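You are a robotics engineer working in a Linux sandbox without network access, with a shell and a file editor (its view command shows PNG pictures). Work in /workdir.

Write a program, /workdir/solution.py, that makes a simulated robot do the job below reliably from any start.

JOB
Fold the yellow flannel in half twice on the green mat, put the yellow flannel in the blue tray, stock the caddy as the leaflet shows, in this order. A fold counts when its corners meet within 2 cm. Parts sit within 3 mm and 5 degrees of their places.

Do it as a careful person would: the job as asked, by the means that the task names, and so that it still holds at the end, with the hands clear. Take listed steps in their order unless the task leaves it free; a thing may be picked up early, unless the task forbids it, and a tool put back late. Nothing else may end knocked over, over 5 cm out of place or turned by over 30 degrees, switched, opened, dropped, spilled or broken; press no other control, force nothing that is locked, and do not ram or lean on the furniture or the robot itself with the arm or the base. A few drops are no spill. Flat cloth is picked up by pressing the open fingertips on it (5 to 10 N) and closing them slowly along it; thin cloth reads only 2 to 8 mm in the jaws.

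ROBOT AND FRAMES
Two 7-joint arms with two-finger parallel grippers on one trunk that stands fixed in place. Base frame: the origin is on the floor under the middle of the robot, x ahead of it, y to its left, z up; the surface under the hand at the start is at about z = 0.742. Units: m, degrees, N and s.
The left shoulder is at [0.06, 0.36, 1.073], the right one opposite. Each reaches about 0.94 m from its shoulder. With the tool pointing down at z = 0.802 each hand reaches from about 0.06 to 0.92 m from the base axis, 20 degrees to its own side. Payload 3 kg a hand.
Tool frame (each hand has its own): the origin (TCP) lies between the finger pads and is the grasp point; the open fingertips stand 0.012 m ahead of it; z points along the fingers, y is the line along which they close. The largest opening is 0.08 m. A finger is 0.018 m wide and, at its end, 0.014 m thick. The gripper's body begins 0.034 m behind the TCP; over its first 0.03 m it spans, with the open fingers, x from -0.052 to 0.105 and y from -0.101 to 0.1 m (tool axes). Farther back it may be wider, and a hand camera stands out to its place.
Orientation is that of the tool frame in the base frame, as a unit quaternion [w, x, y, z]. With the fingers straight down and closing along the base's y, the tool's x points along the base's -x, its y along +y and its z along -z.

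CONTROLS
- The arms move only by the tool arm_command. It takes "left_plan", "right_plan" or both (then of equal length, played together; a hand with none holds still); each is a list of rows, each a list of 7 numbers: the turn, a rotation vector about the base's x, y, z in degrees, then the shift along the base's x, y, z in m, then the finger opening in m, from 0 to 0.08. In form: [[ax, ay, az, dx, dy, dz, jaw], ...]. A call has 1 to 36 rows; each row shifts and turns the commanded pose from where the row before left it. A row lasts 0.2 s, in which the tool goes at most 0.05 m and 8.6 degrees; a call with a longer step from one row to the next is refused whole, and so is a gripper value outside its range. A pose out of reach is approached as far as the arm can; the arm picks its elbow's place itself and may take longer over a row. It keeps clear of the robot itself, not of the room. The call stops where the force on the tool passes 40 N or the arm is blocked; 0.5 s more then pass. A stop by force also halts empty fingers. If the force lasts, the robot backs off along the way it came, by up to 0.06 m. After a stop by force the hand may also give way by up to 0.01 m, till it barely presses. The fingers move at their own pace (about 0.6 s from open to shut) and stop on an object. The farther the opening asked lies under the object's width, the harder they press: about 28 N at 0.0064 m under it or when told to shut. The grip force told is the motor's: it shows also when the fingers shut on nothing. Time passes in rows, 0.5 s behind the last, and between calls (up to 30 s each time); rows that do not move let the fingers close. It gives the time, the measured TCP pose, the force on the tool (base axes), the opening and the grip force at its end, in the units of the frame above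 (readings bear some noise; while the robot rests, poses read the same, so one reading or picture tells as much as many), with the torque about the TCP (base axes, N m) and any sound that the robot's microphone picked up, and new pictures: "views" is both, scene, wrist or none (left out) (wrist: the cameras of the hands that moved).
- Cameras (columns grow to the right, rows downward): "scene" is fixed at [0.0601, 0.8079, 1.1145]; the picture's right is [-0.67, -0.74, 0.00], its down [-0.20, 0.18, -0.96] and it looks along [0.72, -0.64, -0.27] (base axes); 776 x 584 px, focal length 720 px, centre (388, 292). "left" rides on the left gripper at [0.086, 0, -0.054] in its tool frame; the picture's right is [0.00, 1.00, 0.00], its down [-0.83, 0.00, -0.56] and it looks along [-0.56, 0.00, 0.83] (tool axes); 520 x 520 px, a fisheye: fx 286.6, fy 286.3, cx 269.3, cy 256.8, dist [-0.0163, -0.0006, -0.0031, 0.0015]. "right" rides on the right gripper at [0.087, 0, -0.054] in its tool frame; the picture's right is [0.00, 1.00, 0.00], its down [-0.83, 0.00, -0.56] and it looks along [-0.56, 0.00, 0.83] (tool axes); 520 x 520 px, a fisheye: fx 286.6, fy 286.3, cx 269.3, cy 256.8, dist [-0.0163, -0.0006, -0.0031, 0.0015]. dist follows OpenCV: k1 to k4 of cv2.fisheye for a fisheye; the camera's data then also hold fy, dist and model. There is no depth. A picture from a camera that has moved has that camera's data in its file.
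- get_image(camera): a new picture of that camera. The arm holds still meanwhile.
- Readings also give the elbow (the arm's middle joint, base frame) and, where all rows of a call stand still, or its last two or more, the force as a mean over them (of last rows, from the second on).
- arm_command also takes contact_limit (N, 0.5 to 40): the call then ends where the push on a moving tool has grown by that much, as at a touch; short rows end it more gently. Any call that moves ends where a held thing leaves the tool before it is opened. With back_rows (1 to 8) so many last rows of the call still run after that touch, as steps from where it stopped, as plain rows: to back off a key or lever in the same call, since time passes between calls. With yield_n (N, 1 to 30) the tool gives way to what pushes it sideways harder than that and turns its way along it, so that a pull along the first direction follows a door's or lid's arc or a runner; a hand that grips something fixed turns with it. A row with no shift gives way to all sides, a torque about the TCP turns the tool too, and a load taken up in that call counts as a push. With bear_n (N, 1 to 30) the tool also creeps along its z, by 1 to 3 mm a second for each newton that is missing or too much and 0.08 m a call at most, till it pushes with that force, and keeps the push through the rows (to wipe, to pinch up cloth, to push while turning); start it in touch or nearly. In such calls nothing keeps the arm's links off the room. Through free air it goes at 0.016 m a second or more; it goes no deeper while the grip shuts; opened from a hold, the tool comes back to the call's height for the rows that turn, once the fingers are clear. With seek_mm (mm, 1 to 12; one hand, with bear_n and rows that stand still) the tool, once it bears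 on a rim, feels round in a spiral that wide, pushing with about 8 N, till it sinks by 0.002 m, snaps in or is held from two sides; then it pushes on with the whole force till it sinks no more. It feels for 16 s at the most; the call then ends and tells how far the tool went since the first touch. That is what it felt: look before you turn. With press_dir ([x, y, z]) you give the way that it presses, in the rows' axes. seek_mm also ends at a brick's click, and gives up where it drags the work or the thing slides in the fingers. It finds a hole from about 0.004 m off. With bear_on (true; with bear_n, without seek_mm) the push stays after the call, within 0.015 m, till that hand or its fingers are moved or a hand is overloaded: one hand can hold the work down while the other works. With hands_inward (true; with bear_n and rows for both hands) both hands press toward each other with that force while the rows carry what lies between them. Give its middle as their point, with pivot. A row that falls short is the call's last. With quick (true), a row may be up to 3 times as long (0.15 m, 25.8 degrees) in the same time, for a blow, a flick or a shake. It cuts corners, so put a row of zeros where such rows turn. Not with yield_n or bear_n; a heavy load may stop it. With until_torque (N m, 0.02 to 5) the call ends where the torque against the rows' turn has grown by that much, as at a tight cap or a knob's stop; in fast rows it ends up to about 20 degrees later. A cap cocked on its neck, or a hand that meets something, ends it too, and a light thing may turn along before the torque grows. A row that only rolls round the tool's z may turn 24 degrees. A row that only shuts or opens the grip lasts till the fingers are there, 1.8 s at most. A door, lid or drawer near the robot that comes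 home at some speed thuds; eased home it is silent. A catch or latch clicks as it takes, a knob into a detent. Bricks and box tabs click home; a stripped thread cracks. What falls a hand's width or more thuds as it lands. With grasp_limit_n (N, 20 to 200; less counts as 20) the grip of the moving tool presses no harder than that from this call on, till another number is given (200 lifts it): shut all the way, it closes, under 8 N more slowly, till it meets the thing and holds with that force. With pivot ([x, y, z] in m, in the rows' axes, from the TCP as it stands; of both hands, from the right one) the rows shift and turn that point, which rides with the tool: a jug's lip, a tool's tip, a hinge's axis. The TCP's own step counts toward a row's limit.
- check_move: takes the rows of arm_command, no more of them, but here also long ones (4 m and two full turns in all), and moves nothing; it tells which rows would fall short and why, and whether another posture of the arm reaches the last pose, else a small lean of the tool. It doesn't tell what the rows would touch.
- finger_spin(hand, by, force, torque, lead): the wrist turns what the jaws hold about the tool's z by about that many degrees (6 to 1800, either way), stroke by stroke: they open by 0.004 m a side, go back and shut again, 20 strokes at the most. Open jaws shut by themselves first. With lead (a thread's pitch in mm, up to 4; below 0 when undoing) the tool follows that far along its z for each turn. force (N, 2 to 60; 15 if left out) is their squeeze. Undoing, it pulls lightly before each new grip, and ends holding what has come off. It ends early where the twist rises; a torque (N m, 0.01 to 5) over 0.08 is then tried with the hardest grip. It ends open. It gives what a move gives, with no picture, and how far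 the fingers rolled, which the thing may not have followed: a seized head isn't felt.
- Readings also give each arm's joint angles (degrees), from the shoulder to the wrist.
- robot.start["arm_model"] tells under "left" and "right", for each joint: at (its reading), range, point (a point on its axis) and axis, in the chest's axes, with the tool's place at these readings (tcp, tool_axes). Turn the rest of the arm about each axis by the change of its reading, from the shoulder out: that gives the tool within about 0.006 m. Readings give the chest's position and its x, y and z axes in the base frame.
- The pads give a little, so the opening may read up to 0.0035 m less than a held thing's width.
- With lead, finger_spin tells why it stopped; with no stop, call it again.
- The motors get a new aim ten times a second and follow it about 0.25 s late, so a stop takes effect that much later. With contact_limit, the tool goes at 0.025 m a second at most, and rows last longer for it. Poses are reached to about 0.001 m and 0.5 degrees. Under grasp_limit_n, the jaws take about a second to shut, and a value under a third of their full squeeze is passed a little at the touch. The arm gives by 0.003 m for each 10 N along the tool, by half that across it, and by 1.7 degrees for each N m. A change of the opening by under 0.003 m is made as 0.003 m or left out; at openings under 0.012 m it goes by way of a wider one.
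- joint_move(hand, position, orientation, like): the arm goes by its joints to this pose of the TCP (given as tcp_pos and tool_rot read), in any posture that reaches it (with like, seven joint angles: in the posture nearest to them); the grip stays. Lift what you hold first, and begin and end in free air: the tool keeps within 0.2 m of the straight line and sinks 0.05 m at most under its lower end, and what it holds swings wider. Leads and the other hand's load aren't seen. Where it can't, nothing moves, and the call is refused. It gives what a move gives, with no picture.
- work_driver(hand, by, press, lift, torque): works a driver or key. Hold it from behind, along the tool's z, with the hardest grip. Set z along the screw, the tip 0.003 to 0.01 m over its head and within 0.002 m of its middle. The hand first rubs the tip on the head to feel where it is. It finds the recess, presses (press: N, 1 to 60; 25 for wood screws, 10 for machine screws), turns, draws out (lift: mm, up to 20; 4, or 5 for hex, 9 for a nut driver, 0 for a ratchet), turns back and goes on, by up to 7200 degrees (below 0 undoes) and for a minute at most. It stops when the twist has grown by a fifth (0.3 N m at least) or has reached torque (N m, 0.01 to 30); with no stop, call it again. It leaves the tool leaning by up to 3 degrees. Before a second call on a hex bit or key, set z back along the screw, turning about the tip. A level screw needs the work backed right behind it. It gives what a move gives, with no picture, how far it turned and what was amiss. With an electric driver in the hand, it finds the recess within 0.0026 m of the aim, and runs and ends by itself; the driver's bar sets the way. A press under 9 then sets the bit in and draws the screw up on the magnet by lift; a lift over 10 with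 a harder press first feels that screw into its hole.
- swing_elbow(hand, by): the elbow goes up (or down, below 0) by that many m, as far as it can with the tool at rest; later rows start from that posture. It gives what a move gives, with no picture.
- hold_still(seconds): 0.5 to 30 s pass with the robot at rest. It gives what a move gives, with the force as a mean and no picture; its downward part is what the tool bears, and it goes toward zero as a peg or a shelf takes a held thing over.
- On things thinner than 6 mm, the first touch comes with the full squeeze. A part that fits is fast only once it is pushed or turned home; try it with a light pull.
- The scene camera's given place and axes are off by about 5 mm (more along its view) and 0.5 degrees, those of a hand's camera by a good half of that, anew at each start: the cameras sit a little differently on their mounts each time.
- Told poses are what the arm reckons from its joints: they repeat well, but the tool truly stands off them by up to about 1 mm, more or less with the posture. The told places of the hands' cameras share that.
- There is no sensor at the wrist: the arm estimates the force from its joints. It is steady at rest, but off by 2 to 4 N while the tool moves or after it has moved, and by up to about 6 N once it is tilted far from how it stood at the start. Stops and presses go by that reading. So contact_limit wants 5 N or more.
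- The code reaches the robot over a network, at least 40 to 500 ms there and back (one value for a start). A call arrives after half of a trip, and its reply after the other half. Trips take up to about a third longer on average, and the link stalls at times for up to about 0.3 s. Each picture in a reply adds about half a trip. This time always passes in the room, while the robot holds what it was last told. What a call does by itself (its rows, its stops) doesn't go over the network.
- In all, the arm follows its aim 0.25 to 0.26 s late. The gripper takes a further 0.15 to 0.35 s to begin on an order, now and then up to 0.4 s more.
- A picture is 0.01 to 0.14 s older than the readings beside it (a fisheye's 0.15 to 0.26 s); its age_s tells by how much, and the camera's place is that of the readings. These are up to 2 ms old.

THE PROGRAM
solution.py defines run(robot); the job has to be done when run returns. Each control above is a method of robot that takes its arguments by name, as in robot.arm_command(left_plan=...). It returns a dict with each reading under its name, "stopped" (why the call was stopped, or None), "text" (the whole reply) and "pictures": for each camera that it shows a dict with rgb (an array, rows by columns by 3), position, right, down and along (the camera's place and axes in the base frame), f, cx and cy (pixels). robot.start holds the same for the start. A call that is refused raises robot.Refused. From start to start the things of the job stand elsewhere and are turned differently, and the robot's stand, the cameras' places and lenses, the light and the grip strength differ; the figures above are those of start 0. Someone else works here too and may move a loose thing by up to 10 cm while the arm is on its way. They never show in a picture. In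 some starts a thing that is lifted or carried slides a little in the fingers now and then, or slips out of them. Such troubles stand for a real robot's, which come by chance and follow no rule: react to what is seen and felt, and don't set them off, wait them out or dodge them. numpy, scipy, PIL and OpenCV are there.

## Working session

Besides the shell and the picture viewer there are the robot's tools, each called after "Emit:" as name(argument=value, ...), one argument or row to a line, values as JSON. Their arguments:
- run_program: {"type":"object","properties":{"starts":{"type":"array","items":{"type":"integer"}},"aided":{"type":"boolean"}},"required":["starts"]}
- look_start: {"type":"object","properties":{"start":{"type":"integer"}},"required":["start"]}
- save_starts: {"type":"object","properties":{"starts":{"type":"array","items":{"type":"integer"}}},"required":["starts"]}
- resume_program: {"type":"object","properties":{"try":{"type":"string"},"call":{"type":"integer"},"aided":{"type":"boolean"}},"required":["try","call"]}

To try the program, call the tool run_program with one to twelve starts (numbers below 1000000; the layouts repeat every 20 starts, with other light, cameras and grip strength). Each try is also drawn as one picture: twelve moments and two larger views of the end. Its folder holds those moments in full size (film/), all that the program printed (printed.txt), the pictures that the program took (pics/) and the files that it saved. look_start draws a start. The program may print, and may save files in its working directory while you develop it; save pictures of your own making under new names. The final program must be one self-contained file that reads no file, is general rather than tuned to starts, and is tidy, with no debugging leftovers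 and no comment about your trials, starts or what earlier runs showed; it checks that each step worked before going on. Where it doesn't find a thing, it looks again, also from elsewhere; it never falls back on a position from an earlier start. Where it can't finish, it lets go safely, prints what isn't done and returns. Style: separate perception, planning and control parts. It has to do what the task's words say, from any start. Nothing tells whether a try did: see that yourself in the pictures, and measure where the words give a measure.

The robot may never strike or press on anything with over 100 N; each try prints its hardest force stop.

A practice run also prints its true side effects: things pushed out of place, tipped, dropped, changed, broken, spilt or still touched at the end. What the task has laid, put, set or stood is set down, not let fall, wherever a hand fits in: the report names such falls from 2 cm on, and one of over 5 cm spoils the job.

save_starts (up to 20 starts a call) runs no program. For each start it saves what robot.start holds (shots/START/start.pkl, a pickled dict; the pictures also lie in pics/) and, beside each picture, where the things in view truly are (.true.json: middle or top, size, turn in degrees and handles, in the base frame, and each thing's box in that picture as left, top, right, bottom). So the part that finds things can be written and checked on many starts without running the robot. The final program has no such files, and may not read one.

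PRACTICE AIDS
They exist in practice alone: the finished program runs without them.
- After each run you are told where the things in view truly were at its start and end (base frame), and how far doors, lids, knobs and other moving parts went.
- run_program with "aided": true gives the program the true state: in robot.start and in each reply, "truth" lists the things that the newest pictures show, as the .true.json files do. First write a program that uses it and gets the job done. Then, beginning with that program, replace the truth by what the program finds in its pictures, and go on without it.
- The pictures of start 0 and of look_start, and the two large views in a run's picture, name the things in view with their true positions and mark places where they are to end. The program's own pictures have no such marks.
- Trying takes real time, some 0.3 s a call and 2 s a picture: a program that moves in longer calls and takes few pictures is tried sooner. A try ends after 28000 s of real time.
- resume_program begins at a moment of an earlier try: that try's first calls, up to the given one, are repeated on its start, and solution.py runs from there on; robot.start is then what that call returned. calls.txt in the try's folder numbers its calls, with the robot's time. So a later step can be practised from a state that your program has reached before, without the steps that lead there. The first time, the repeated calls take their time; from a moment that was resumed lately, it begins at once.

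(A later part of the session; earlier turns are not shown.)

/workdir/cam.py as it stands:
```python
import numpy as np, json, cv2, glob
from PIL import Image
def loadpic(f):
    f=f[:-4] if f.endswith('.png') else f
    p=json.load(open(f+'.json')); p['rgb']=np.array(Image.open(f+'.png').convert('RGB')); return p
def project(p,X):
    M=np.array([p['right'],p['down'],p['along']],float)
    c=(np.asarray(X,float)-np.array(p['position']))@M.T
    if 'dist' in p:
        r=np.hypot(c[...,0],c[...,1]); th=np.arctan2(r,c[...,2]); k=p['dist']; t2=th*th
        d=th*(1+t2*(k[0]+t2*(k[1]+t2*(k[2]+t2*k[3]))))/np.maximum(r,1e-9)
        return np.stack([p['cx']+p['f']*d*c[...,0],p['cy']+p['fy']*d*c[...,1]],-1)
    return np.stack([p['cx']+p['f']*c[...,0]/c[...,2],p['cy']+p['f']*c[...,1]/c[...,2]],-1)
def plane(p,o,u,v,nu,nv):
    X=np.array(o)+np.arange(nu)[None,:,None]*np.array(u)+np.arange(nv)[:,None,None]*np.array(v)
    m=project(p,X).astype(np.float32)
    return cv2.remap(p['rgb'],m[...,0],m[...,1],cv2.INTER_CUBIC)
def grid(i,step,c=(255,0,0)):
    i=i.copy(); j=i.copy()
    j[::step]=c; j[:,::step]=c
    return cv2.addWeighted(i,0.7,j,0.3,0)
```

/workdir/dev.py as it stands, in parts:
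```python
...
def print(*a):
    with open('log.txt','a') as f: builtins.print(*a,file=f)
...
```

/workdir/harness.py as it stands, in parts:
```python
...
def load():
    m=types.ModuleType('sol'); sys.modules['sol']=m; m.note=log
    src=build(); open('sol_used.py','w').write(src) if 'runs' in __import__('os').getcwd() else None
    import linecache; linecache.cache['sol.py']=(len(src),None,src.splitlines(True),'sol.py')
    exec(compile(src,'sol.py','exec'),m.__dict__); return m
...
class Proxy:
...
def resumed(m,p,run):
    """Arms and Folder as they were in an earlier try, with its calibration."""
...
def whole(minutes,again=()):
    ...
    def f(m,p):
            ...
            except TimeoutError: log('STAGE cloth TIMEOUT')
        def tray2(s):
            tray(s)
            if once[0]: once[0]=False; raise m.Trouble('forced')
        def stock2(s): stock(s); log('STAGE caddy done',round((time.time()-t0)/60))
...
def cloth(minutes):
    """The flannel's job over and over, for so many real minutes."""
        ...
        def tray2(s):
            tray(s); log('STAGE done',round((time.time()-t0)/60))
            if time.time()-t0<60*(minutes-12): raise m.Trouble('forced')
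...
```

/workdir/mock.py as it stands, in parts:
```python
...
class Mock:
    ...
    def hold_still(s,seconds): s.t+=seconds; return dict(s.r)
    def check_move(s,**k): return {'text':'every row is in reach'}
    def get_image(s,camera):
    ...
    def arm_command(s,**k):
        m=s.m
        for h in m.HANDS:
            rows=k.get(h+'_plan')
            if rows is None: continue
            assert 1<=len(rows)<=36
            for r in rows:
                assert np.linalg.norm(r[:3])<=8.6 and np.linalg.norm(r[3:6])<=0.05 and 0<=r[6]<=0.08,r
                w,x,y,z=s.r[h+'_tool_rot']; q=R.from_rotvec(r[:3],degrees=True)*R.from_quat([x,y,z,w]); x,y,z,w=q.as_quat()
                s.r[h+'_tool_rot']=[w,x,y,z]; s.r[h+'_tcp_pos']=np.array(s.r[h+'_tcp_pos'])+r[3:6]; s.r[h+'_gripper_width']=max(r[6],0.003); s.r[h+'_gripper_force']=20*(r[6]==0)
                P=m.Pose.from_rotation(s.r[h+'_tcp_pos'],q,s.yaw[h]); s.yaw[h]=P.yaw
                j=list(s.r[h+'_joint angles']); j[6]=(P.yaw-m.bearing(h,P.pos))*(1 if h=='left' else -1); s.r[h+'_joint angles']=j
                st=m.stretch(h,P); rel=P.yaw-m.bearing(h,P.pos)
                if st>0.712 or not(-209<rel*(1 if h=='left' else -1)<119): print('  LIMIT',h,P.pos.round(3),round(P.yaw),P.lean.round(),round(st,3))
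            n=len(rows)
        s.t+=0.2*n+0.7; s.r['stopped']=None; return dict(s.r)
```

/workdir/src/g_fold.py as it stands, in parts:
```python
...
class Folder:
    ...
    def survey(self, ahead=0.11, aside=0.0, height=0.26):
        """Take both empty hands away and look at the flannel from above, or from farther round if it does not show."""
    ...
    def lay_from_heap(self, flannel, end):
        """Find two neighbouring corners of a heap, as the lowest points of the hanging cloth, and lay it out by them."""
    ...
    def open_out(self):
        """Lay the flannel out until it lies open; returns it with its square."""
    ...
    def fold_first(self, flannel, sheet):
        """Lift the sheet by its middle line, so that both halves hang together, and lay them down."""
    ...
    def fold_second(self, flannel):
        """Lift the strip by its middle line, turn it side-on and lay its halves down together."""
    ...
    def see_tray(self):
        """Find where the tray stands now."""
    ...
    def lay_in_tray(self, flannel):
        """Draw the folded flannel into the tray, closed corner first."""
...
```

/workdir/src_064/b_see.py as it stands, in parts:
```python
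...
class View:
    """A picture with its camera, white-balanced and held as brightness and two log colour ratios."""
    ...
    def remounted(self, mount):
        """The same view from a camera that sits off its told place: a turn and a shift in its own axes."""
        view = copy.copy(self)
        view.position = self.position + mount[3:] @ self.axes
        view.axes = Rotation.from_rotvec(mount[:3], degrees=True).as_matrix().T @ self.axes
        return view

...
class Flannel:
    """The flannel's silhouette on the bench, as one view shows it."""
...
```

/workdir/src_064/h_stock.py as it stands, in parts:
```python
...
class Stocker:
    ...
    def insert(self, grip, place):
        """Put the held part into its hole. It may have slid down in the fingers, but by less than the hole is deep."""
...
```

```bash
cd /workdir; cat src/d_cloth.py; cat build.py; cat sm.py
```

```text
# ======================================================================================
# Planning: grips on the flannel
# ======================================================================================

PINCH_JAW, PINCH_FORCE = 0.039, 9.0
CLOTH_WIDTH = 0.0008        # shut jaws that read more than this hold cloth
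EDGE_INSET, SIDE_INSET = 0.011, 0.02    # where the outer fingertip stands from a corner's two edges
SOFT_JAW = 0.002            # asking for this opening holds two layers so lightly that they can even out
INWARD_YAW = {"left": -90.0, "right": 90.0}     # fingers closing along x, cameras on the outside


def pinch_pose(hand, spot, yaw, layers=1, least_tilt=0):
    """The pose with both fingertips on the cloth at spot, tipped about their line if reach asks for it, or None."""
    way = heading(yaw) * (1 if least_tilt or abs(wrap(yaw - bearing(hand, spot))) < 90 else -1)
    for tilt in range(least_tilt, 29, 2):
        sin, cos = np.sin(np.radians(tilt)), np.cos(np.radians(tilt))
        ahead = TIP_AHEAD * sin - (FINGER_HALF_WIDTH - 0.003) * cos * min(tilt / 6, 1)
        height = TIP_AHEAD * cos + (FINGER_HALF_WIDTH - 0.003) * sin
        pose = Pose(at(spot - ahead * way, MAT_Z + 0.002 * layers + height), yaw, tilt * way)
        if stretch(hand, pose) < EASY_STRETCH + 0.004:
            break
    return pose if stretch(hand, pose) < FULL_STRETCH else None


def required(pose):
    if pose is None:
        raise Trouble("the flannel is out of reach")
    return pose


def yaws_about(yaw, spread=45):
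    return [yaw + turn for turn in sorted(range(-spread, spread + 1, 15), key=abs)]


def hands_clear(pose, other):
    """Whether a hand can come down to pose beside the other one."""
    palm = Body(PALM, other.pos, other.axes)
    return all(Body(PALM, pose.pos + height * UP, pose.axes).gap_to(palm) > 0.012 for height in (0, 0.035, 0.07))


@dataclass(frozen=True, eq=False)
class Pinches:
    """Plans pinches with this jaw on a flannel that lies anyhow, clear of the tray's rim and the bench's edge."""
    flannel: Flannel
    tray: Rectangle
    bench_edge: float
    jaw: float

    def fingertips(self, spots, yaw):
        return np.array([spots + share * (self.jaw / 2 + 0.004) * left_of(heading(yaw)) for share in (-1, 0, 1)])

    def room(self, spots, yaw):
        """How far the fingers could shift before they met the tray's rim or left the bench."""
        tips = self.fingertips(spots, yaw)
        return np.minimum(np.abs(self.tray.outside_by(tips)) - 0.028, tips[..., 0] - self.bench_edge - 0.008).min(0)

    def nearest(self, hand, target, yaws, least_tilt=0):
        """The pinch nearest to target that has both fingertips on the cloth, or None; earlier yaws are preferred."""
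        offsets = 0.002 * np.moveaxis(np.mgrid[-45:46, -45:46], 0, -1).reshape(-1, 2)
        spots, best = target + offsets, (np.inf, None)
        for rank, yaw in enumerate(yaws):
            on_cloth = self.flannel.inside_by(self.fingertips(spots, yaw)).min(0)
            cost = np.linalg.norm(offsets, axis=1) + 10 * np.maximum(0.008 - on_cloth, 0) + 0.001 * rank
            cost[self.room(spots, yaw) < 0] = np.inf
            pose = pinch_pose(hand, spots[np.argmin(cost)], yaw, 1, least_tilt)
            if pose is not None and cost.min() < best[0]:
                best = cost.min(), pose
        return best[1]

    def outermost(self, hand, direction, yaws, least_tilt=0):
        return self.nearest(hand, self.flannel.farthest(unit(direction)), yaws, least_tilt)

    def at_corner(self, hand, direction):
        """The pinch that raises a ridge along an edge of the clean corner that stands out this way, or None."""
        corner = self.flannel.outer_corner(direction)
        if corner is None:
            return None
        along, inward = (corner.ahead, corner.back) if hand == "left" else (corner.back, corner.ahead)
        turn = wrap(angle_of(along) - INWARD_YAW[hand])
        spot, yaw = corner.tip + SIDE_INSET * along + (EDGE_INSET + self.jaw / 2) * inward, INWARD_YAW[hand] + turn
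        return pinch_pose(hand, spot, yaw) if abs(turn) < 70 and self.room(spot, yaw) > 0 else None

    def on_heap(self, direction):
        """Right-hand pinches at a heap's end in a direction, or with none in its middle; the later one is easier to reach."""
        first = (self.nearest("right", self.flannel.middle, yaws_about(15)) if direction is None
                 else self.outermost("right", direction, yaws_about(15)))
        return [first, self.outermost("right", [-1, 0], yaws_about(0))]

    def at_trailing_corner(self):
        """Right-hand pinches at the corner nearest to the robot; the later ones lean away from the left arm."""
        way = [-1, -0.1]
        return [self.at_corner("right", way), self.outermost("right", way, yaws_about(45, 30)),
                self.outermost("right", way, [60, 75], 14), self.outermost("right", way, [75, 90], 24)]


def crease_pinches(flannel, sheet):
    """Pinches at both ends of the open sheet's middle line."""
    pinches = {}
    for hand, way in (("left", 1), ("right", -1)):
        outward = way * heading(sheet.yaw + 90)
        spot = sheet.middle + (flannel.reach(sheet.middle, outward) - 0.013) * outward
        pinches[hand] = required(pinch_pose(hand, spot, INWARD_YAW[hand] + sheet.yaw))
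    return pinches


def abreast(centre, line, span, yaws, leans):
    """Poses for both hands, span apart along a level line from left to right, leaning alike as far as reach asks."""
    places = {hand: centre + at(way * span / 2 * line, 0) for hand, way in (("left", -1), ("right", 1))}
    tight = max(HANDS, key=lambda hand: stretch(hand, Pose(places[hand], yaws[hand], leans[hand])))
    away = heading(bearing(tight, places[tight]))
    for tilt in range(0, 41, 2):
        poses = {hand: Pose(places[hand], yaws[hand], leans[hand] + tilt * away) for hand in HANDS}
        if all(stretch(hand, pose) < EASY_STRETCH + 0.004 for hand, pose in poses.items()):
            break
    return poses


def quarter_turn(start, goal, span, leans):
    """Paths that lift hands standing one behind the other, leaning apart, and bring them side by side."""
    steps = []
    for share, height, turn in ((0, 0.06, 8), (0.15, 0.125, 30), (0.5, 0.19, 62), (1, 0.19, 90)):
        line = heading(-turn)
        own = {hand: lean * min(1, (90 - turn) / 60) * line for hand, lean in zip(HANDS, leans)}
        steps.append(abreast(at(start + share * (goal - start), MAT_Z + height), line, span,
                             dict(left=-turn, right=180 - turn), own))
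    return {hand: [step[hand] for step in steps] for hand in HANDS}


def way_into_tray(tray, corner):
    """The right hand's path from the folded flannel's closed corner: a run-up, so that this corner leads
    and no edge meets the rim flat on, then over the rim and round into the tray's far corner."""
    stations = [(-0.025, 0.17, 0.025, -90), (-0.02, 0.135, 0.052, -90), (-0.01, 0.05, 0.052, -90), (0.0, -0.01, 0.05, -85),
                (0.032, -0.06, 0.045, -65), (0.059, -0.075, 0.035, -50), (0.054, -0.07, 0.022, -50)]
    start = tray.local(corner)[1]
    if start > 0.24:
        stations.insert(0, (-0.025, start - 0.06, 0.02, -75))
    stations = [station for station in stations[:-2] if station[1] < start - 0.02] + stations[-2:]
    return [reaching("right", at(tray.place(along, across), MAT_Z + height), tray.yaw + yaw)
            for along, across, height, yaw in stations]


"""Make the self-contained program out of src/."""
import glob,re,sys,ast
parts=[open(f).read().strip('\n') for f in sorted(glob.glob('/workdir/src/*.py'))]
text='\n\n\n'.join(parts)+'\n'
text=''.join(l for l in text.splitlines(True) if not l.lstrip().startswith('note('))
ast.parse(text); assert 'note(' not in re.sub(r'note_\w+\(','',text)
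open(sys.argv[1] if len(sys.argv)>1 else '/workdir/solution.py','w').write(text); print(len(text.splitlines()),'lines')
"""Compact summary of a batch: notes, stops and corner states."""
import sys,glob,re,numpy as np,ast
pat=sys.argv[2] if len(sys.argv)>2 else '.'
for d in sorted(glob.glob(f'runs/{sys.argv[1]}*')):
    out=[]; stage=''
    for l in open(d+'/log.txt'):
        l=l.strip()
        if l.startswith('['):
            n=l[1:l.index(']')]
            if 'STOP' in l: out.append(f"[{n} {l.split()[1]} {l[l.index('STOP'):][:48]}]")
            c=re.search(r'(\[\[.*\]\]) ([0-9.]+)',l)
            if c and stage:
                C=np.array(ast.literal_eval(c.group(1))); D=np.linalg.norm(C[:,None]-C,axis=2)
                if stage=='first':
                    o=np.argsort(C[:,1]); out.append(f'#{n} '+' '.join(str(np.round((C[a]-C[b])*1000).astype(int).tolist()) for a,b in(o[:2],o[2:])))
                else: out.append(f'#{n} {int(D.max()*1000)}mm '+str(np.round((C-C.mean(0))*1000).astype(int).tolist()).replace(' ',''))
                stage=''
        elif l.startswith('STAGE'): stage=l.split()[1]; out.append(stage.upper())
        elif re.match(r'(share|mat |tray |File|Traceback|[~^]|self\.|try|m\.|arms|aside|raise|return|sol\.|folder)',l): pass
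        else: out.append(re.sub(r'(\d\.\d{3})\d+',r'\1',l)[:70])
    print(d[9:],'|',' | '.join(o for o in out if re.search(pat,o)))
```

```bash
cd /workdir; python3 - <<'E'
s=open('harness.py').read()
s=s.replace("def tray2(s):\n            tray(s)\n","def tray2(s,*a):\n            tray(s,*a)\n").replace("def tray2(s):\n            tray(s); log","def tray2(s,*a):\n            tray(s,*a); log")
open('harness.py','w').write(s)
s=open('mock.py').read()
s=s.replace("    def check_move","    def joint_move(s,**k): return dict(s.r)\n    def check_move").replace("20*(r[6]==0)","20*(r[6]<=0.002)")
open('mock.py','w').write(s)
E
grep -n "tray2" harness.py; grep -n "camera'" runs/064_start165/log.txt | sed -n 1,60p | cut -c1-110
```

```text
88:        def tray2(s,*a):
92:        m.Folder.lay_from_heap,m.Folder.fold_and_stow,m.Folder.lay_in_tray,m.Stocker.stock=heap2,fold2,tray2,stock2
107:        def tray2(s,*a):
110:        m.Folder.lay_from_heap,m.Folder.lay_again,m.Folder.lay_in_tray=heap2,again2,tray2
3:[3] locate_mat>look t= r=2 {'camera': 'right'}  [[0.803, -0.043, 0.743], [0.824, -0.162, 0.743], [0.669, -0.
6:[6] locate_mat>look t= r=3 {'camera': 'right'}  [[0.803, -0.043, 0.743], [0.824, -0.162, 0.743], [0.669, -0.
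9:[9] locate_mat>look t= r=3 {'camera': 'right'}  [[0.803, -0.043, 0.743], [0.824, -0.162, 0.743], [0.669, -0.
12:[12] locate_mat>look t= r=3 {'camera': 'left'}  [[0.803, -0.043, 0.743], [0.824, -0.162, 0.743], [0.669, -0
15:[15] locate_mat>look t= r=3 {'camera': 'left'}  [[0.803, -0.043, 0.743], [0.824, -0.162, 0.743], [0.669, -0
18:[18] locate_mat>look t= r=3 {'camera': 'left'}  [[0.803, -0.043, 0.743], [0.824, -0.162, 0.743], [0.669, -0
22:[22] work>survey>look t= r=2 {'camera': 'left'}  [[0.803, -0.043, 0.743], [0.824, -0.162, 0.743], [0.669, -
25:[25] work>survey>look t= r=2 {'camera': 'left'}  [[0.803, -0.043, 0.743], [0.824, -0.162, 0.743], [0.669, -
41:[28] fold_and_stow>see_tray>look t= r=2 {'camera': 'right'}  [[0.803, -0.043, 0.743], [0.824, -0.162, 0.743
44:[31] survey>see>look t= r=2 {'camera': 'right'}  [[0.803, -0.043, 0.743], [0.824, -0.162, 0.743], [0.669, -
49:[34] take>see>look t= r=2 {'camera': 'right'}  [[0.803, -0.043, 0.743], [0.824, -0.162, 0.743], [0.669, -0.
59:[44] take>see>look t= r=2 {'camera': 'left'}  [[0.728, -0.048, 0.744], [0.709, -0.171, 0.743], [0.644, -0.3
72:[56] take>see>look t= r=2 {'camera': 'right'}  [[0.772, 0.013, 0.773], [0.682, -0.14, 0.748], [0.841, -0.38
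85:[68] survey>see>look t= r=2 {'camera': 'right'}  [[0.776, 0.0, 0.743], [0.76, -0.213, 0.749], [0.615, -0.31
90:[71] take>see>look t= r=2 {'camera': 'right'}  [[0.776, 0.0, 0.743], [0.76, -0.213, 0.749], [0.615, -0.318,
100:[81] take>see>look t= r=2 {'camera': 'left'}  [[0.729, -0.111, 0.744], [0.627, -0.1, 0.743], [0.629, -0.38
108:[88] survey>see>look t= r=2 {'camera': 'right'}  [[0.732, -0.119, 0.75], [0.662, -0.174, 0.743], [0.728, -
113:[91] take>see>look t= r=2 {'camera': 'right'}  [[0.732, -0.119, 0.75], [0.662, -0.174, 0.743], [0.728, -0.
123:[101] take>see>look t= r=2 {'camera': 'left'}  [[0.674, -0.259, 0.743], [0.605, -0.37, 0.741], [0.652, -0.
131:[108] survey>see>look t= r=2 {'camera': 'right'}  [[0.73, -0.255, 0.743], [0.676, -0.219, 0.743], [0.773, 
136:[111] take>see>look t= r=2 {'camera': 'right'}  [[0.73, -0.255, 0.743], [0.676, -0.219, 0.743], [0.773, -0
146:[121] take>see>look t= r=2 {'camera': 'left'}  [[0.656, -0.375, 0.806], [0.667, -0.224, 0.749], [0.731, -0
159:[133] take>see>look t= r=2 {'camera': 'right'}  [[0.793, -0.305, 0.754], [0.626, -0.167, 0.759], [0.833, 0
170:[143] take>see>look t= r=2 {'camera': 'right'}  [[0.79, -0.31, 0.749], [0.622, -0.164, 0.756], [0.833, 0.0
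183:[155] survey>see>look t= r=3 {'camera': 'right'}  [[0.564, -0.311, 0.743], [0.821, -0.29, 0.76], [0.842, -
197:[166] survey>see>look t= r=3 {'camera': 'right'}  [[0.812, -0.312, 0.747], [0.577, -0.305, 0.749], [0.582,
213:[179] survey>see>look t= r=2 {'camera': 'right'}  [[0.578, -0.314, 0.743], [0.581, -0.311, 0.749], [0.579,
218:[183] see_edge>see>look t= r=2 {'camera': 'left'}  [[0.578, -0.314, 0.743], [0.581, -0.311, 0.749], [0.579
227:[190] see_edge>see>look t= r=2 {'camera': 'left'}  [[0.578, -0.314, 0.743], [0.58, -0.31, 0.749], [0.579, 
235:[197] fold_second>take_open_edge>look t= r=2 {'camera': 'left'}  [[0.567, -0.298, 0.743], [0.569, -0.294, 
252:[212] survey>see>look t= r=2 {'camera': 'right'}  [[0.583, -0.006, 0.745], [0.581, -0.024, 0.752], [0.591,
259:[217] see_edge>see>look t= r=2 {'camera': 'left'}  [[0.583, -0.006, 0.745], [0.581, -0.024, 0.752], [0.591
266:[221] lay_in_tray>see_tray>look t= r=2 {'camera': 'right'}  [[0.583, -0.006, 0.745], [0.581, -0.024, 0.752
269:[224] lay_in_tray>see>look t= r=2 {'camera': 'right'}  [[0.583, -0.006, 0.745], [0.581, -0.024, 0.752], [0
280:[234] lay_in_tray>see_tray>look t= r=2 {'camera': 'right'}  [[0.687, -0.356, 0.747], [0.684, -0.371, 0.756
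291:[241] survey>see>look t= r=2 {'camera': 'right'}  [[0.687, -0.356, 0.747], [0.684, -0.371, 0.756], [0.689,
296:[244] take>see>look t= r=2 {'camera': 'right'}  [[0.687, -0.356, 0.747], [0.684, -0.371, 0.756], [0.689, -
306:[254] take>see>look t= r=3 {'camera': 'left'}  [[0.673, -0.292, 0.761], [0.676, -0.287, 0.778], [0.651, -0
314:[261] survey>see>look t= r=2 {'camera': 'right'}  [[0.768, -0.151, 0.743], [0.824, -0.143, 0.743], [0.718,
319:[264] take>see>look t= r=2 {'camera': 'right'}  [[0.768, -0.151, 0.743], [0.824, -0.143, 0.743], [0.718, -
329:[274] take>see>look t= r=3 {'camera': 'left'}  [[0.747, -0.34, 0.742], [0.765, -0.338, 0.758], [0.68, -0.3
337:[281] survey>see>look t= r=2 {'camera': 'right'}  [[0.817, -0.16, 0.743], [0.854, -0.147, 0.743], [0.767, 
342:[284] take>see>look t= r=2 {'camera': 'right'}  [[0.817, -0.16, 0.743], [0.854, -0.147, 0.743], [0.767, -0
352:[294] take>see>look t= r=2 {'camera': 'left'}  [[0.751, -0.305, 0.75], [0.742, -0.326, 0.756], [0.659, -0.
360:[301] survey>see>look t= r=2 {'camera': 'right'}  [[0.824, -0.199, 0.743], [0.843, -0.219, 0.743], [0.706,
365:[304] take>see>look t= r=1 {'camera': 'right'}  [[0.824, -0.199, 0.743], [0.843, -0.219, 0.743], [0.706, -
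375:[314] take>see>look t= r=2 {'camera': 'left'}  [[0.73, -0.377, 0.802], [0.733, -0.403, 0.811], [0.624, -0.
383:[321] survey>see>look t= r=2 {'camera': 'right'}  [[0.816, -0.155, 0.743], [0.825, -0.187, 0.743], [0.706,
389:[324] take>see>look t= r=2 {'camera': 'right'}  [[0.816, -0.155, 0.743], [0.825, -0.187, 0.743], [0.706, -
399:[334] take>see>look t= r=2 {'camera': 'left'}  [[0.717, -0.12, 0.745], [0.677, -0.324, 0.743], [0.669, -0.
414:[348] take>see>look t= r=2 {'camera': 'right'}  [[0.83, 0.033, 0.783], [0.752, -0.219, 0.743], [0.77, -0.3
421:[354] survey>see>look t= r=2 {'camera': 'right'}  [[0.849, 0.034, 0.772], [0.752, -0.22, 0.743], [0.77, -0
426:[357] take>see>look t= r=2 {'camera': 'right'}  [[0.849, 0.034, 0.772], [0.752, -0.22, 0.743], [0.77, -0.3
436:[367] take>see>look t= r=2 {'camera': 'left'}  [[0.646, -0.044, 0.76], [0.691, -0.206, 0.744], [0.678, -0.
452:[382] take>see>look t= r=3 {'camera': 'right'}  [[0.817, 0.011, 0.789], [0.711, -0.139, 0.748], [0.822, -0
465:[394] survey>see>look t= r=3 {'camera': 'right'}  [[0.843, -0.025, 0.759], [0.679, -0.003, 0.758], [0.565,
479:[405] survey>see>look t= r=2 {'camera': 'right'}  [[0.594, 0.004, 0.765], [0.804, -0.036, 0.756], [0.8, -0
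493:[416] survey>see>look t= r=2 {'camera': 'right'}  [[0.827, -0.035, 0.77], [0.597, 0.0, 0.756], [0.567, -0.
507:[428] survey>see>look t= r=2 {'camera': 'right'}  [[0.581, 0.004, 0.753], [0.803, -0.027, 0.757], [0.805, 
```

```bash
cd /workdir; cat > t_mock.py <<'E'
import harness,numpy as np,mock,glob,time,re
m=harness.load(); np.set_printoptions(precision=3,suppress=True); m.note=lambda *a:print('  ',*a)
r='runs/064_start165/'
P=lambda *ns:[glob.glob(r+'c%03d_*.png'%n)[0] for n in ns]
R=mock.Mock(m,P(28),5)
A,F=harness.resumed(m,R,'064_start165'); F.see_tray()
R.pics=P(166,179); s=F.open_out(); fl=F.fold_first(*s)
R.pics=P(183,190,197,212,217)
try: fl=F.fold_second(fl)
except m.Trouble as t: print('T',t); fl=m.Flannel(m.View(__import__('cam').loadpic(P(212)[0])).remounted(A.mounts['right']),F.mat.middle)
R.pics=P(221,224,234,241,241)
try: F.lay_in_tray(fl)
except m.Trouble as t: print('T',t)
print(R.t)
R.pics=P(241,244,254,261)
try: F.lay_from_heap(F.survey(),F.OPEN_CORNER)
except m.Trouble as t: print('T',t)
print(R.t)
E
python3 t_mock.py; grep -n "def ledge" -A28 src/b_see.py
```

```text
   sheet 0.31443931400617847 -0.9891093289852364 -0.0014023781 0.0054410696 [0.581 0.009] [ 0.575 -0.306]
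   open 0.8890425817751196
   STAGE first
   box [0.164 0.323] -0.2010650634765625 1.0060802674919642 0.9566614625521542
   ledge 0.003 3.5 6.0
   push 0.011
   ledge 0.003 8.3 6.0
   mat shows -0.35180026
   STAGE second
   box [0.172 0.17 ] -0.427520751953125 1.1224711162415786 0.9599179280322342
   STAGE side
   ledge 0.003 18.3 5.8
T the second fold's corners do not meet
   box [0.17  0.172] 0.0 1.0752619689717282 0.9238372093023256
   STAGE tray
   box [0.168 0.182] -15.229705810546875 1.0987471265511646 0.9005479886840908
T the flannel has come open
120.1
   short
T the arms find no way
179.4000000000001
386:    def ledge(self, place, inward, least=0.003):
387-        """How far an upper layer's edge lies behind the outline about a place, or 0 if none shows beyond least.
388-        Seen from outside, such an edge is a fine, wavy line."""
389-        depths, along = np.arange(0, 0.036, 0.0003), left_of(inward)
390-        starts = [place + aside * along for aside in np.arange(-0.03, 0.03, 0.001)]
391-        rim = np.array([start - self.reach(start, -inward, 0.002) * inward for start in starts])
392-        places = rim[:, None] + depths[:, None] * inward
393-        light = np.log(self.view.sample(np.dstack([places, np.full(places.shape[:2], FLANNEL_Z)]))[..., :2].sum(-1))
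394-        slopes = ndimage.uniform_filter1d(np.abs(ndimage.gaussian_filter(light, (1.0, 1.5), order=(0, 1))), 3, axis=1)
395-        clearness = np.minimum(slopes / np.median(slopes[:, 10:]), 6) * (depths >= least)
396-        score, summed = np.zeros((2, len(depths)))
397-        for row in clearness:
398-            steps = np.array([np.roll(score, step) - abs(step) for step in range(-2, 3)])
399-            score, summed = steps.max(0) + row, summed[(np.arange(len(depths)) + 2 - steps.argmax(0)) % len(depths)] + depths
400-        note("ledge", least, round(1000 * summed[np.argmax(score)] / len(rim), 1), round(score.max() / len(rim), 1))
401-        return summed[np.argmax(score)] / len(rim) if score.max() / len(rim) > 3.5 else 0.0
402-
403-    def spread_sheet(self):
404-        """The flannel's square if it lies open from its near edge to well past its middle, else None."""
405-        left, right = self.outer_corner([-1, 1]), self.outer_corner([-1, -1])
406-        if left is None or right is None:
407-            return None
408-        side, across = np.linalg.norm(left.tip - right.tip), unit(left.tip - right.tip)
409-        sheet = Rectangle((left.tip + right.tip) / 2 - FLANNEL_SIDE / 2 * left_of(across), np.array([FLANNEL_SIDE, side]),
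410-                          angle_of(across) - 90)
411-        depths, asides = np.arange(0.0, 0.205, 0.01) - FLANNEL_SIDE / 2, np.linspace(-side / 2, side / 2, 25)
412-        rim = ([sheet.place(depth, way * side / 2) for depth in depths for way in (-1, 1)]
413-               + [sheet.place(depths[0], aside) for aside in asides])
414-        gaps = self.inside_by(np.array(rim))
```

```bash
cd /workdir; cat > solution.py <<'E'
import sys; sys.path.insert(0,'/workdir')
import harness
def run(robot): harness.run(robot,harness.cloth(minutes=46))
E
```

```text
(no output)
```

Emit:
run_program(
  starts=[180,181,183,185,186,187,189,192,193,194,197,198],
  aided=true,
)

```text
start 180: the program ran to its end; ended at 943 s after 429 calls; force stops 1, the hardest at 40 N; side effects: none; picture: runs/067_start180/film.png
truly, at the start (base frame, m): yellow flannel middle [0.716, -0.055, 0.763], its own corners [[0.7, 0.06, 0.743], [0.766, -0.032, 0.745], [0.678, -0.168, 0.743], [0.727, -0.04, 0.784]], 20% lying open; green mat top [0.758, -0.02, 0.742], turned -90.0 degrees; tray top [0.728, -0.36, 0.744], turned -90.0 degrees; polishing caddy middle [0.847, 0.211, 0.758], turned 90.0 degrees; polish bottle middle [0.674, 0.305, 0.783], turned -44.0 degrees; large felt bob middle [0.567, 0.486, 0.771], turned -173.0 degrees; small felt bob middle [0.701, 0.447, 0.773], turned -116.0 degrees; compound bar middle [0.614, 0.239, 0.767], turned 113.0 degrees; compound bar middle [0.631, 0.386, 0.767], turned 55.0 degrees; compound bar middle [0.752, 0.365, 0.767], turned 10.0 degrees; blue tray middle [0.728, -0.36, 0.755], turned -90.0 degrees
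truly, at the end (base frame, m): yellow flannel middle [0.739, -0.356, 0.75], its own corners [[0.687, -0.266, 0.747], [0.689, -0.263, 0.752], [0.686, -0.263, 0.75], [0.683, -0.268, 0.748]], 25% lying open; green mat top [0.758, -0.02, 0.742], turned -90.0 degrees; tray top [0.728, -0.36, 0.744], turned -90.0 degrees; polishing caddy middle [0.847, 0.211, 0.758], turned 90.0 degrees; polish bottle middle [0.674, 0.305, 0.783], turned -44.0 degrees; large felt bob middle [0.567, 0.486, 0.771], turned -173.0 degrees; small felt bob middle [0.701, 0.447, 0.773], turned -116.0 degrees; compound bar middle [0.614, 0.239, 0.767], turned 113.0 degrees; compound bar middle [0.631, 0.386, 0.767], turned 55.0 degrees; compound bar middle [0.752, 0.365, 0.767], turned 10.0 degrees; blue tray middle [0.728, -0.36, 0.755], turned -90.0 degrees

start 181: the program ran to its end; ended at 852 s after 447 calls; force stops 3, the hardest at 40 N; side effects: none; picture: runs/067_start181/film.png
truly, at the start (base frame, m): yellow flannel middle [0.737, -0.068, 0.761], its own corners [[0.763, 0.04, 0.743], [0.795, -0.071, 0.743], [0.637, -0.129, 0.745], [0.743, -0.106, 0.778]], 22% lying open; green mat top [0.758, -0.07, 0.742], turned -90.0 degrees; tray top [0.728, -0.41, 0.744], turned -90.0 degrees; polishing caddy middle [0.856, 0.32, 0.756], turned -123.0 degrees; polish bottle middle [0.58, 0.295, 0.783], turned -93.0 degrees; large felt bob middle [0.609, 0.374, 0.771], turned 51.0 degrees; small felt bob middle [0.713, 0.341, 0.773], turned -143.0 degrees; compound bar middle [0.681, 0.427, 0.767], turned -44.0 degrees; compound bar middle [0.585, 0.437, 0.767], turned -4.0 degrees; compound bar middle [0.612, 0.193, 0.767], turned -172.0 degrees; blue tray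 middle [0.728, -0.41, 0.755], turned -90.0 degrees
truly, at the end (base frame, m): yellow flannel middle [0.74, -0.397, 0.748], its own corners [[0.689, -0.304, 0.755], [0.684, -0.308, 0.753], [0.688, -0.307, 0.755], [0.694, -0.304, 0.752]], 26% lying open; green mat top [0.758, -0.07, 0.742], turned -90.0 degrees; tray top [0.728, -0.41, 0.744], turned -90.0 degrees; polishing caddy middle [0.856, 0.32, 0.756], turned -123.0 degrees; polish bottle middle [0.58, 0.295, 0.783], turned -93.0 degrees; large felt bob middle [0.609, 0.374, 0.771], turned 51.0 degrees; small felt bob middle [0.713, 0.341, 0.773], turned -143.0 degrees; compound bar middle [0.681, 0.427, 0.767], turned -44.0 degrees; compound bar middle [0.585, 0.437, 0.767], turned -4.0 degrees; compound bar middle [0.612, 0.193, 0.767], turned -172.0 degrees; blue tray middle [0.728, -0.41, 0.755], turned -90.0 degrees

start 183: the program ran to its end; ended at 884 s after 458 calls; force stops 0; side effects: none; picture: runs/067_start183/film.png
truly, at the start (base frame, m): yellow flannel middle [0.774, -0.187, 0.764], its own corners [[0.724, -0.105, 0.743], [0.807, -0.16, 0.743], [0.736, -0.298, 0.748], [0.801, -0.217, 0.789]], 19% lying open; green mat top [0.758, -0.22, 0.742], turned -90.0 degrees; tray top [0.728, -0.56, 0.744], turned -90.0 degrees; polishing caddy middle [0.876, 0.14, 0.756], turned 16.0 degrees; polish bottle middle [0.796, -0.055, 0.785], turned 86.0 degrees; large felt bob middle [0.587, 0.169, 0.771], turned -169.0 degrees; small felt bob middle [0.643, 0.046, 0.773], turned 98.0 degrees; compound bar middle [0.702, 0.322, 0.767], turned 159.0 degrees; compound bar middle [0.59, 0.096, 0.767], turned -178.0 degrees; compound bar middle [0.705, 0.156, 0.767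], turned 56.0 degrees
truly, at the end (base frame, m): yellow flannel middle [0.786, -0.224, 0.759], its own corners [[0.731, -0.325, 0.743], [0.798, -0.063, 0.752], [0.775, -0.119, 0.747], [0.774, -0.348, 0.746]], 27% lying open; green mat top [0.758, -0.22, 0.742], turned -90.0 degrees; tray top [0.728, -0.56, 0.744], turned -90.0 degrees; polishing caddy middle [0.876, 0.14, 0.756], turned 16.0 degrees; polish bottle middle [0.751, 0.24, 0.783], turned 105.0 degrees; large felt bob middle [0.587, 0.169, 0.771], turned -169.0 degrees; small felt bob middle [0.643, 0.046, 0.773], turned 98.0 degrees; compound bar middle [0.702, 0.322, 0.767], turned 159.0 degrees; compound bar middle [0.59, 0.096, 0.767], turned -178.0 degrees; compound bar middle [0.705, 0.156, 0.767], turned 56.0 degrees; blue tray middle [0.728, -0.56, 0.755], turned -90.0 degrees

start 185: the program ran to its end; ended at 943 s after 509 calls; force stops 1, the hardest at 40 N; side effects: none; picture: runs/067_start185/film.png
truly, at the start (base frame, m): yellow flannel middle [0.768, -0.149, 0.762], its own corners [[0.803, -0.043, 0.743], [0.824, -0.162, 0.743], [0.669, -0.215, 0.743], [0.761, -0.182, 0.783]], 24% lying open; green mat top [0.758, -0.12, 0.742], turned -90.0 degrees; tray top [0.728, -0.46, 0.744], turned -90.0 degrees; polishing caddy middle [0.815, 0.107, 0.758], turned -121.0 degrees; polish bottle middle [0.667, 0.193, 0.783], turned -28.0 degrees; large felt bob middle [0.683, 0.304, 0.771], turned -78.0 degrees; small felt bob middle [0.566, 0.4, 0.773], turned -152.0 degrees; compound bar middle [0.734, 0.403, 0.767], turned -173.0 degrees; compound bar middle [0.575, 0.253, 0.767], turned 65.0 degrees; compound bar middle [0.602, 0.14, 0.767], turned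 20.0 degrees; blue tray middle [0.728, -0.46, 0.755], turned -90.0 degrees
truly, at the end (base frame, m): yellow flannel middle [0.748, -0.135, 0.762], its own corners [[0.685, -0.182, 0.745], [0.727, -0.089, 0.743], [0.686, -0.149, 0.743], [0.655, -0.19, 0.747]], 22% lying open; tray top [0.728, -0.46, 0.744], turned -90.0 degrees; polishing caddy middle [0.815, 0.107, 0.758], turned -121.0 degrees; polish bottle middle [0.667, 0.193, 0.783], turned -28.0 degrees; large felt bob middle [0.683, 0.304, 0.771], turned -78.0 degrees; small felt bob middle [0.566, 0.4, 0.773], turned -152.0 degrees; compound bar middle [0.734, 0.403, 0.767], turned -173.0 degrees; compound bar middle [0.575, 0.253, 0.767], turned 65.0 degrees; compound bar middle [0.602, 0.14, 0.767], turned 20.0 degrees; blue tray middle [0.728, -0.46, 0.755], turned -90.0 degrees

start 186: the program ran to its end; ended at 913 s after 445 calls; force stops 2, the hardest at 40 N; side effects: none; picture: runs/067_start186/film.png
truly, at the start (base frame, m): yellow flannel middle [0.763, 0.037, 0.759], its own corners [[0.737, 0.154, 0.743], [0.808, 0.077, 0.743], [0.722, -0.068, 0.743], [0.803, 0.034, 0.751]], 21% lying open; green mat top [0.758, 0.08, 0.742], turned -90.0 degrees; tray top [0.728, -0.26, 0.744], turned -90.0 degrees; polishing caddy middle [0.863, 0.469, 0.756], turned -61.0 degrees; polish bottle middle [0.674, 0.347, 0.783], turned -98.0 degrees; large felt bob middle [0.665, 0.49, 0.771], turned 175.0 degrees; small felt bob middle [0.654, 0.575, 0.773], turned -39.0 degrees; compound bar middle [0.667, 0.411, 0.767], turned 46.0 degrees; compound bar middle [0.576, 0.382, 0.767], turned -2.0 degrees; compound bar middle [0.593, 0.453, 0.767], turned -92.0 degrees
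truly, at the end (base frame, m): yellow flannel middle [0.736, -0.245, 0.749], its own corners [[0.693, -0.153, 0.756], [0.686, -0.154, 0.76], [0.687, -0.152, 0.765], [0.693, -0.16, 0.758]], 26% lying open; green mat top [0.758, 0.08, 0.742], turned -90.0 degrees; tray top [0.728, -0.26, 0.744], turned -90.0 degrees; polishing caddy middle [0.863, 0.469, 0.756], turned -61.0 degrees; polish bottle middle [0.751, 0.401, 0.783], turned -58.0 degrees; large felt bob middle [0.665, 0.49, 0.771], turned 175.0 degrees; small felt bob middle [0.654, 0.575, 0.773], turned -39.0 degrees; compound bar middle [0.667, 0.411, 0.767], turned 46.0 degrees; compound bar middle [0.576, 0.382, 0.767], turned -2.0 degrees; compound bar middle [0.593, 0.453, 0.767], turned -92.0 degrees; blue tray middle [0.728, -0.26, 0.755], turned -90.0 degrees

start 187: the program ran to its end; ended at 1069 s after 532 calls; force stops 2, the hardest at 40 N; side effects: none; picture: runs/067_start187/film.png
truly, at the start (base frame, m): yellow flannel middle [0.751, -0.152, 0.761], its own corners [[0.78, -0.047, 0.743], [0.808, -0.159, 0.743], [0.64, -0.212, 0.744], [0.755, -0.175, 0.782]], 24% lying open; green mat top [0.808, -0.12, 0.742], turned -90.0 degrees; tray top [0.778, -0.46, 0.744], turned -90.0 degrees; polishing caddy middle [0.823, 0.228, 0.756], turned -77.0 degrees; polish bottle middle [0.628, 0.389, 0.783], turned -106.0 degrees; large felt bob middle [0.646, 0.148, 0.771], turned 20.0 degrees; small felt bob middle [0.944, 0.241, 0.773], turned 164.0 degrees; compound bar middle [0.711, 0.234, 0.767], turned -72.0 degrees; compound bar middle [0.801, 0.442, 0.767], turned -80.0 degrees; compound bar middle [0.625, 0.231, 0.767], turned 88.0 degrees; blue tray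 middle [0.778, -0.46, 0.755], turned -90.0 degrees
truly, at the end (base frame, m): yellow flannel middle [0.787, -0.451, 0.75], its own corners [[0.739, -0.354, 0.755], [0.737, -0.364, 0.753], [0.733, -0.364, 0.752], [0.736, -0.354, 0.756]], 26% lying open; green mat top [0.808, -0.12, 0.742], turned -90.0 degrees; tray top [0.778, -0.46, 0.744], turned -90.0 degrees; polishing caddy middle [0.823, 0.228, 0.756], turned -77.0 degrees; polish bottle middle [0.628, 0.389, 0.783], turned -106.0 degrees; large felt bob middle [0.646, 0.148, 0.771], turned 20.0 degrees; small felt bob middle [0.944, 0.241, 0.773], turned 164.0 degrees; compound bar middle [0.711, 0.234, 0.767], turned -72.0 degrees; compound bar middle [0.801, 0.442, 0.767], turned -80.0 degrees; compound bar middle [0.625, 0.231, 0.767], turned 88.0 degrees; blue tray middle [0.778, -0.46, 0.755], turned -90.0 degrees

start 189: the program ran to its end; ended at 763 s after 419 calls; force stops 2, the hardest at 40 N; side effects: none; picture: runs/067_start189/film.png
truly, at the start (base frame, m): yellow flannel middle [0.804, -0.111, 0.761], its own corners [[0.767, -0.013, 0.743], [0.846, -0.083, 0.748], [0.761, -0.23, 0.743], [0.828, -0.108, 0.769]], 22% lying open; green mat top [0.758, -0.12, 0.742], turned -90.0 degrees; tray top [0.728, -0.46, 0.744], turned -90.0 degrees; polishing caddy middle [0.865, 0.307, 0.756], turned 137.0 degrees; polish bottle middle [0.698, 0.15, 0.783], turned -174.0 degrees; large felt bob middle [0.644, 0.367, 0.771], turned -99.0 degrees; small felt bob middle [0.592, 0.27, 0.773], turned -1.0 degrees; compound bar middle [0.631, 0.188, 0.767], turned -30.0 degrees; compound bar middle [0.692, 0.265, 0.767], turned -49.0 degrees; compound bar middle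 [0.569, 0.176, 0.767], turned -173.0 degrees; blue tray middle [0.728, -0.46, 0.755], turned -90.0 degrees
truly, at the end (base frame, m): yellow flannel middle [0.738, -0.45, 0.748], its own corners [[0.683, -0.358, 0.749], [0.688, -0.365, 0.759], [0.692, -0.355, 0.747], [0.685, -0.357, 0.747]], 26% lying open; green mat top [0.758, -0.12, 0.742], turned -90.0 degrees; tray top [0.728, -0.46, 0.744], turned -90.0 degrees; polishing caddy middle [0.865, 0.307, 0.756], turned 137.0 degrees; polish bottle middle [0.761, 0.2, 0.783], turned -174.0 degrees; large felt bob middle [0.644, 0.367, 0.771], turned -99.0 degrees; small felt bob middle [0.592, 0.27, 0.773], turned -1.0 degrees; compound bar middle [0.631, 0.188, 0.767], turned -30.0 degrees; compound bar middle [0.692, 0.265, 0.767], turned -49.0 degrees; compound bar middle [0.569, 0.176, 0.767], turned -173.0 degrees; blue tray middle [0.728, -0.46, 0.755], turned -90.0 degrees

start 192: the program ran to its end; ended at 896 s after 496 calls; force stops 4, the hardest at 40 N; side effects: none; picture: runs/067_start192/film.png
truly, at the start (base frame, m): yellow flannel middle [0.698, 0.011, 0.764], its own corners [[0.687, 0.113, 0.743], [0.742, 0.02, 0.743], [0.613, -0.076, 0.743], [0.706, -0.007, 0.792]], 21% lying open; green mat top [0.758, 0.08, 0.742], turned -90.0 degrees; tray top [0.728, -0.26, 0.744], turned -90.0 degrees; polishing caddy middle [0.882, 0.484, 0.756], turned 73.0 degrees; polish bottle middle [0.741, 0.308, 0.784], turned 144.0 degrees; large felt bob middle [0.662, 0.407, 0.771], turned 70.0 degrees; small felt bob middle [0.738, 0.459, 0.773], turned 70.0 degrees; compound bar middle [0.594, 0.477, 0.767], turned 7.0 degrees; compound bar middle [0.645, 0.544,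 0.767], turned -6.0 degrees; compound bar middle [0.657, 0.34, 0.767], turned 149.0 degrees; blue tray middle [0.728, -0.26, 0.755], turned -90.0 degrees
truly, at the end (base frame, m): yellow flannel middle [0.75, -0.252, 0.749], its own corners [[0.711, -0.158, 0.759], [0.709, -0.155, 0.758], [0.717, -0.154, 0.76], [0.72, -0.155, 0.756]], 26% lying open; green mat top [0.758, 0.08, 0.742], turned -90.0 degrees; tray top [0.732, -0.261, 0.744], turned -89.0 degrees; polishing caddy middle [0.882, 0.484, 0.756], turned 73.0 degrees; polish bottle middle [0.749, 0.632, 0.783], turned 163.0 degrees; large felt bob middle [0.662, 0.407, 0.771], turned 70.0 degrees; small felt bob middle [0.738, 0.459, 0.773], turned 70.0 degrees; compound bar middle [0.594, 0.477, 0.767], turned 7.0 degrees; compound bar middle [0.645, 0.544, 0.767], turned -6.0 degrees; compound bar middle [0.657, 0.34, 0.767], turned 149.0 degrees; blue tray middle [0.732, -0.261, 0.755], turned -89.0 degrees

start 193: the program ran to its end; ended at 1070 s after 532 calls; force stops 1, the hardest at 40 N; side effects: none; picture: runs/067_start193/film.png
truly, at the start (base frame, m): yellow flannel middle [0.696, -0.038, 0.762], its own corners [[0.687, 0.071, 0.743], [0.742, -0.028, 0.743], [0.613, -0.115, 0.744], [0.718, -0.063, 0.794]], 23% lying open; green mat top [0.758, 0.03, 0.742], turned -90.0 degrees; tray top [0.728, -0.31, 0.744], turned -90.0 degrees; polishing caddy middle [0.877, 0.317, 0.757], turned -168.0 degrees; polish bottle middle [0.681, 0.305, 0.783], turned -131.0 degrees; large felt bob middle [0.789, 0.476, 0.771], turned -128.0 degrees; small felt bob middle [0.631, 0.586, 0.773], turned -92.0 degrees; compound bar middle [0.632, 0.464, 0.767], turned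 -54.0 degrees; compound bar middle [0.693, 0.465, 0.767], turned -148.0 degrees; compound bar middle [0.616, 0.319, 0.767], turned 119.0 degrees; blue tray middle [0.728, -0.31, 0.755], turned -90.0 degrees
truly, at the end (base frame, m): yellow flannel middle [0.735, -0.305, 0.749], its own corners [[0.689, -0.21, 0.745], [0.68, -0.214, 0.745], [0.68, -0.216, 0.748], [0.687, -0.216, 0.751]], 26% lying open; green mat top [0.758, 0.03, 0.742], turned -90.0 degrees; tray top [0.728, -0.31, 0.744], turned -90.0 degrees; polishing caddy middle [0.877, 0.317, 0.757], turned -168.0 degrees; polish bottle middle [0.761, 0.6, 0.783], turned -111.0 degrees; large felt bob middle [0.789, 0.476, 0.771], turned -128.0 degrees; small felt bob middle [0.631, 0.586, 0.773], turned -92.0 degrees; compound bar middle [0.632, 0.464, 0.767], turned -54.0 degrees; compound bar middle [0.693, 0.465, 0.767], turned -148.0 degrees; compound bar middle [0.616, 0.319, 0.767], turned 119.0 degrees; blue tray middle [0.728, -0.31, 0.755], turned -90.0 degrees

start 194: the program ran to its end; ended at 714 s after 388 calls; force stops 1, the hardest at 40 N; side effects: none; picture: runs/067_start194/film.png
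truly, at the start (base frame, m): yellow flannel middle [0.74, -0.093, 0.762], its own corners [[0.75, 0.027, 0.743], [0.796, -0.071, 0.743], [0.662, -0.182, 0.745], [0.743, -0.116, 0.799]], 23% lying open; green mat top [0.758, -0.12, 0.742], turned -90.0 degrees; tray top [0.728, -0.46, 0.744], turned -90.0 degrees; polishing caddy middle [0.827, 0.247, 0.756], turned 9.0 degrees; polish bottle middle [0.678, 0.217, 0.783], turned 109.0 degrees; large felt bob middle [0.595, 0.292, 0.771], turned -173.0 degrees; small felt bob middle [0.669, 0.391, 0.773], turned 149.0 degrees; compound bar middle [0.662, 0.289, 0.767], turned 62.0 degrees; compound bar middle [0.672, 0.142, 0.767], turned -72.0 degrees; compound bar middle [0.611, 0.104, 0.768], turned 12.0 degrees
truly, at the end (base frame, m): yellow flannel middle [0.737, -0.445, 0.749], its own corners [[0.691, -0.353, 0.76], [0.689, -0.353, 0.763], [0.693, -0.353, 0.762], [0.698, -0.354, 0.755]], 26% lying open; green mat top [0.758, -0.12, 0.742], turned -90.0 degrees; tray top [0.728, -0.46, 0.744], turned -90.0 degrees; polishing caddy middle [0.827, 0.247, 0.756], turned 9.0 degrees; polish bottle middle [0.678, 0.217, 0.783], turned 109.0 degrees; large felt bob middle [0.595, 0.292, 0.771], turned -173.0 degrees; small felt bob middle [0.669, 0.391, 0.773], turned 149.0 degrees; compound bar middle [0.662, 0.289, 0.767], turned 62.0 degrees; compound bar middle [0.672, 0.142, 0.767], turned -72.0 degrees; compound bar middle [0.759, 0.369, 0.767], turned 0.0 degrees; blue tray middle [0.728, -0.46, 0.755], turned -90.0 degrees

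start 197: the program ran to its end; ended at 1031 s after 485 calls; force stops 8, the hardest at 46 N; side effects: pk tray was pushed out of place; picture: runs/067_start197/film.png
truly, at the start (base frame, m): yellow flannel middle [0.725, -0.003, 0.762], its own corners [[0.748, 0.111, 0.743], [0.765, -0.02, 0.744], [0.655, -0.112, 0.743], [0.722, -0.035, 0.79]], 22% lying open; green mat top [0.808, -0.02, 0.742], turned -90.0 degrees; tray top [0.778, -0.36, 0.744], turned -90.0 degrees; polishing caddy middle [0.848, 0.315, 0.756], turned -90.0 degrees; polish bottle middle [0.695, 0.213, 0.783], turned -130.0 degrees; large felt bob middle [0.627, 0.395, 0.771], turned 10.0 degrees; small felt bob middle [0.633, 0.269, 0.773], turned -6.0 degrees; compound bar middle [0.737, 0.423, 0.767], turned 62.0 degrees; compound bar middle [0.649, 0.539, 0.767], turned -84.0 degrees; compound bar middle [0.956, 0.319, 0.767], turned -178.0 degrees
truly, at the end (base frame, m): yellow flannel middle [0.824, -0.063, 0.763], its own corners [[0.71, -0.048, 0.748], [0.858, -0.258, 0.746], [0.697, -0.063, 0.747], [0.855, 0.088, 0.759]], 35% lying open; green mat top [0.808, -0.02, 0.742], turned -90.0 degrees; tray top [0.762, 0.017, 0.746], turned -177.0 degrees; polishing caddy middle [0.848, 0.315, 0.756], turned -90.0 degrees; polish bottle middle [0.76, 0.549, 0.783], turned -110.0 degrees; large felt bob middle [0.627, 0.395, 0.771], turned 10.0 degrees; small felt bob middle [0.633, 0.269, 0.773], turned -6.0 degrees; compound bar middle [0.737, 0.423, 0.767], turned 62.0 degrees; compound bar middle [0.649, 0.539, 0.767], turned -84.0 degrees; compound bar middle [0.956, 0.319, 0.767], turned -178.0 degrees; blue tray middle [0.762, 0.017, 0.757], turned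 -177.0 degrees

start 198: the program ran to its end; ended at 1137 s after 524 calls; force stops 1, the hardest at 40 N; side effects: none; picture: runs/067_start198/film.png
truly, at the start (base frame, m): yellow flannel middle [0.767, -0.02, 0.76], its own corners [[0.726, 0.087, 0.743], [0.807, 0.013, 0.743], [0.715, -0.131, 0.745], [0.785, -0.064, 0.77]], 23% lying open; green mat top [0.758, 0.03, 0.742], turned -90.0 degrees; tray top [0.728, -0.31, 0.744], turned -90.0 degrees; polishing caddy middle [0.846, 0.4, 0.756], turned -158.0 degrees; polish bottle middle [0.618, 0.457, 0.783], turned 155.0 degrees; large felt bob middle [0.671, 0.578, 0.771], turned 160.0 degrees; small felt bob middle [0.789, 0.572, 0.773], turned -174.0 degrees; compound bar middle [0.79, 0.256, 0.769], turned -63.0 degrees; compound bar middle [0.599, 0.285, 0.767], turned 57.0 degrees; compound bar middle [0.676, 0.342, 0.767], turned -95.0 degrees
truly, at the end (base frame, m): yellow flannel middle [0.771, 0.027, 0.752], its own corners [[0.595, -0.025, 0.76], [0.828, 0.124, 0.743], [0.768, 0.118, 0.743], [0.837, -0.131, 0.767]], 44% lying open; green mat top [0.758, 0.03, 0.742], turned -90.0 degrees; tray top [0.728, -0.31, 0.744], turned -90.0 degrees; polishing caddy middle [0.846, 0.4, 0.756], turned -158.0 degrees; polish bottle middle [0.618, 0.457, 0.783], turned 155.0 degrees; large felt bob middle [0.671, 0.578, 0.771], turned 160.0 degrees; small felt bob middle [0.789, 0.572, 0.773], turned -174.0 degrees; compound bar middle [0.73, 0.5, 0.767], turned 20.0 degrees; compound bar middle [0.599, 0.285, 0.767], turned 57.0 degrees; compound bar middle [0.676, 0.342, 0.767], turned -95.0 degrees; blue tray middle [0.728, -0.31, 0.755], turned -90.0 degrees
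```

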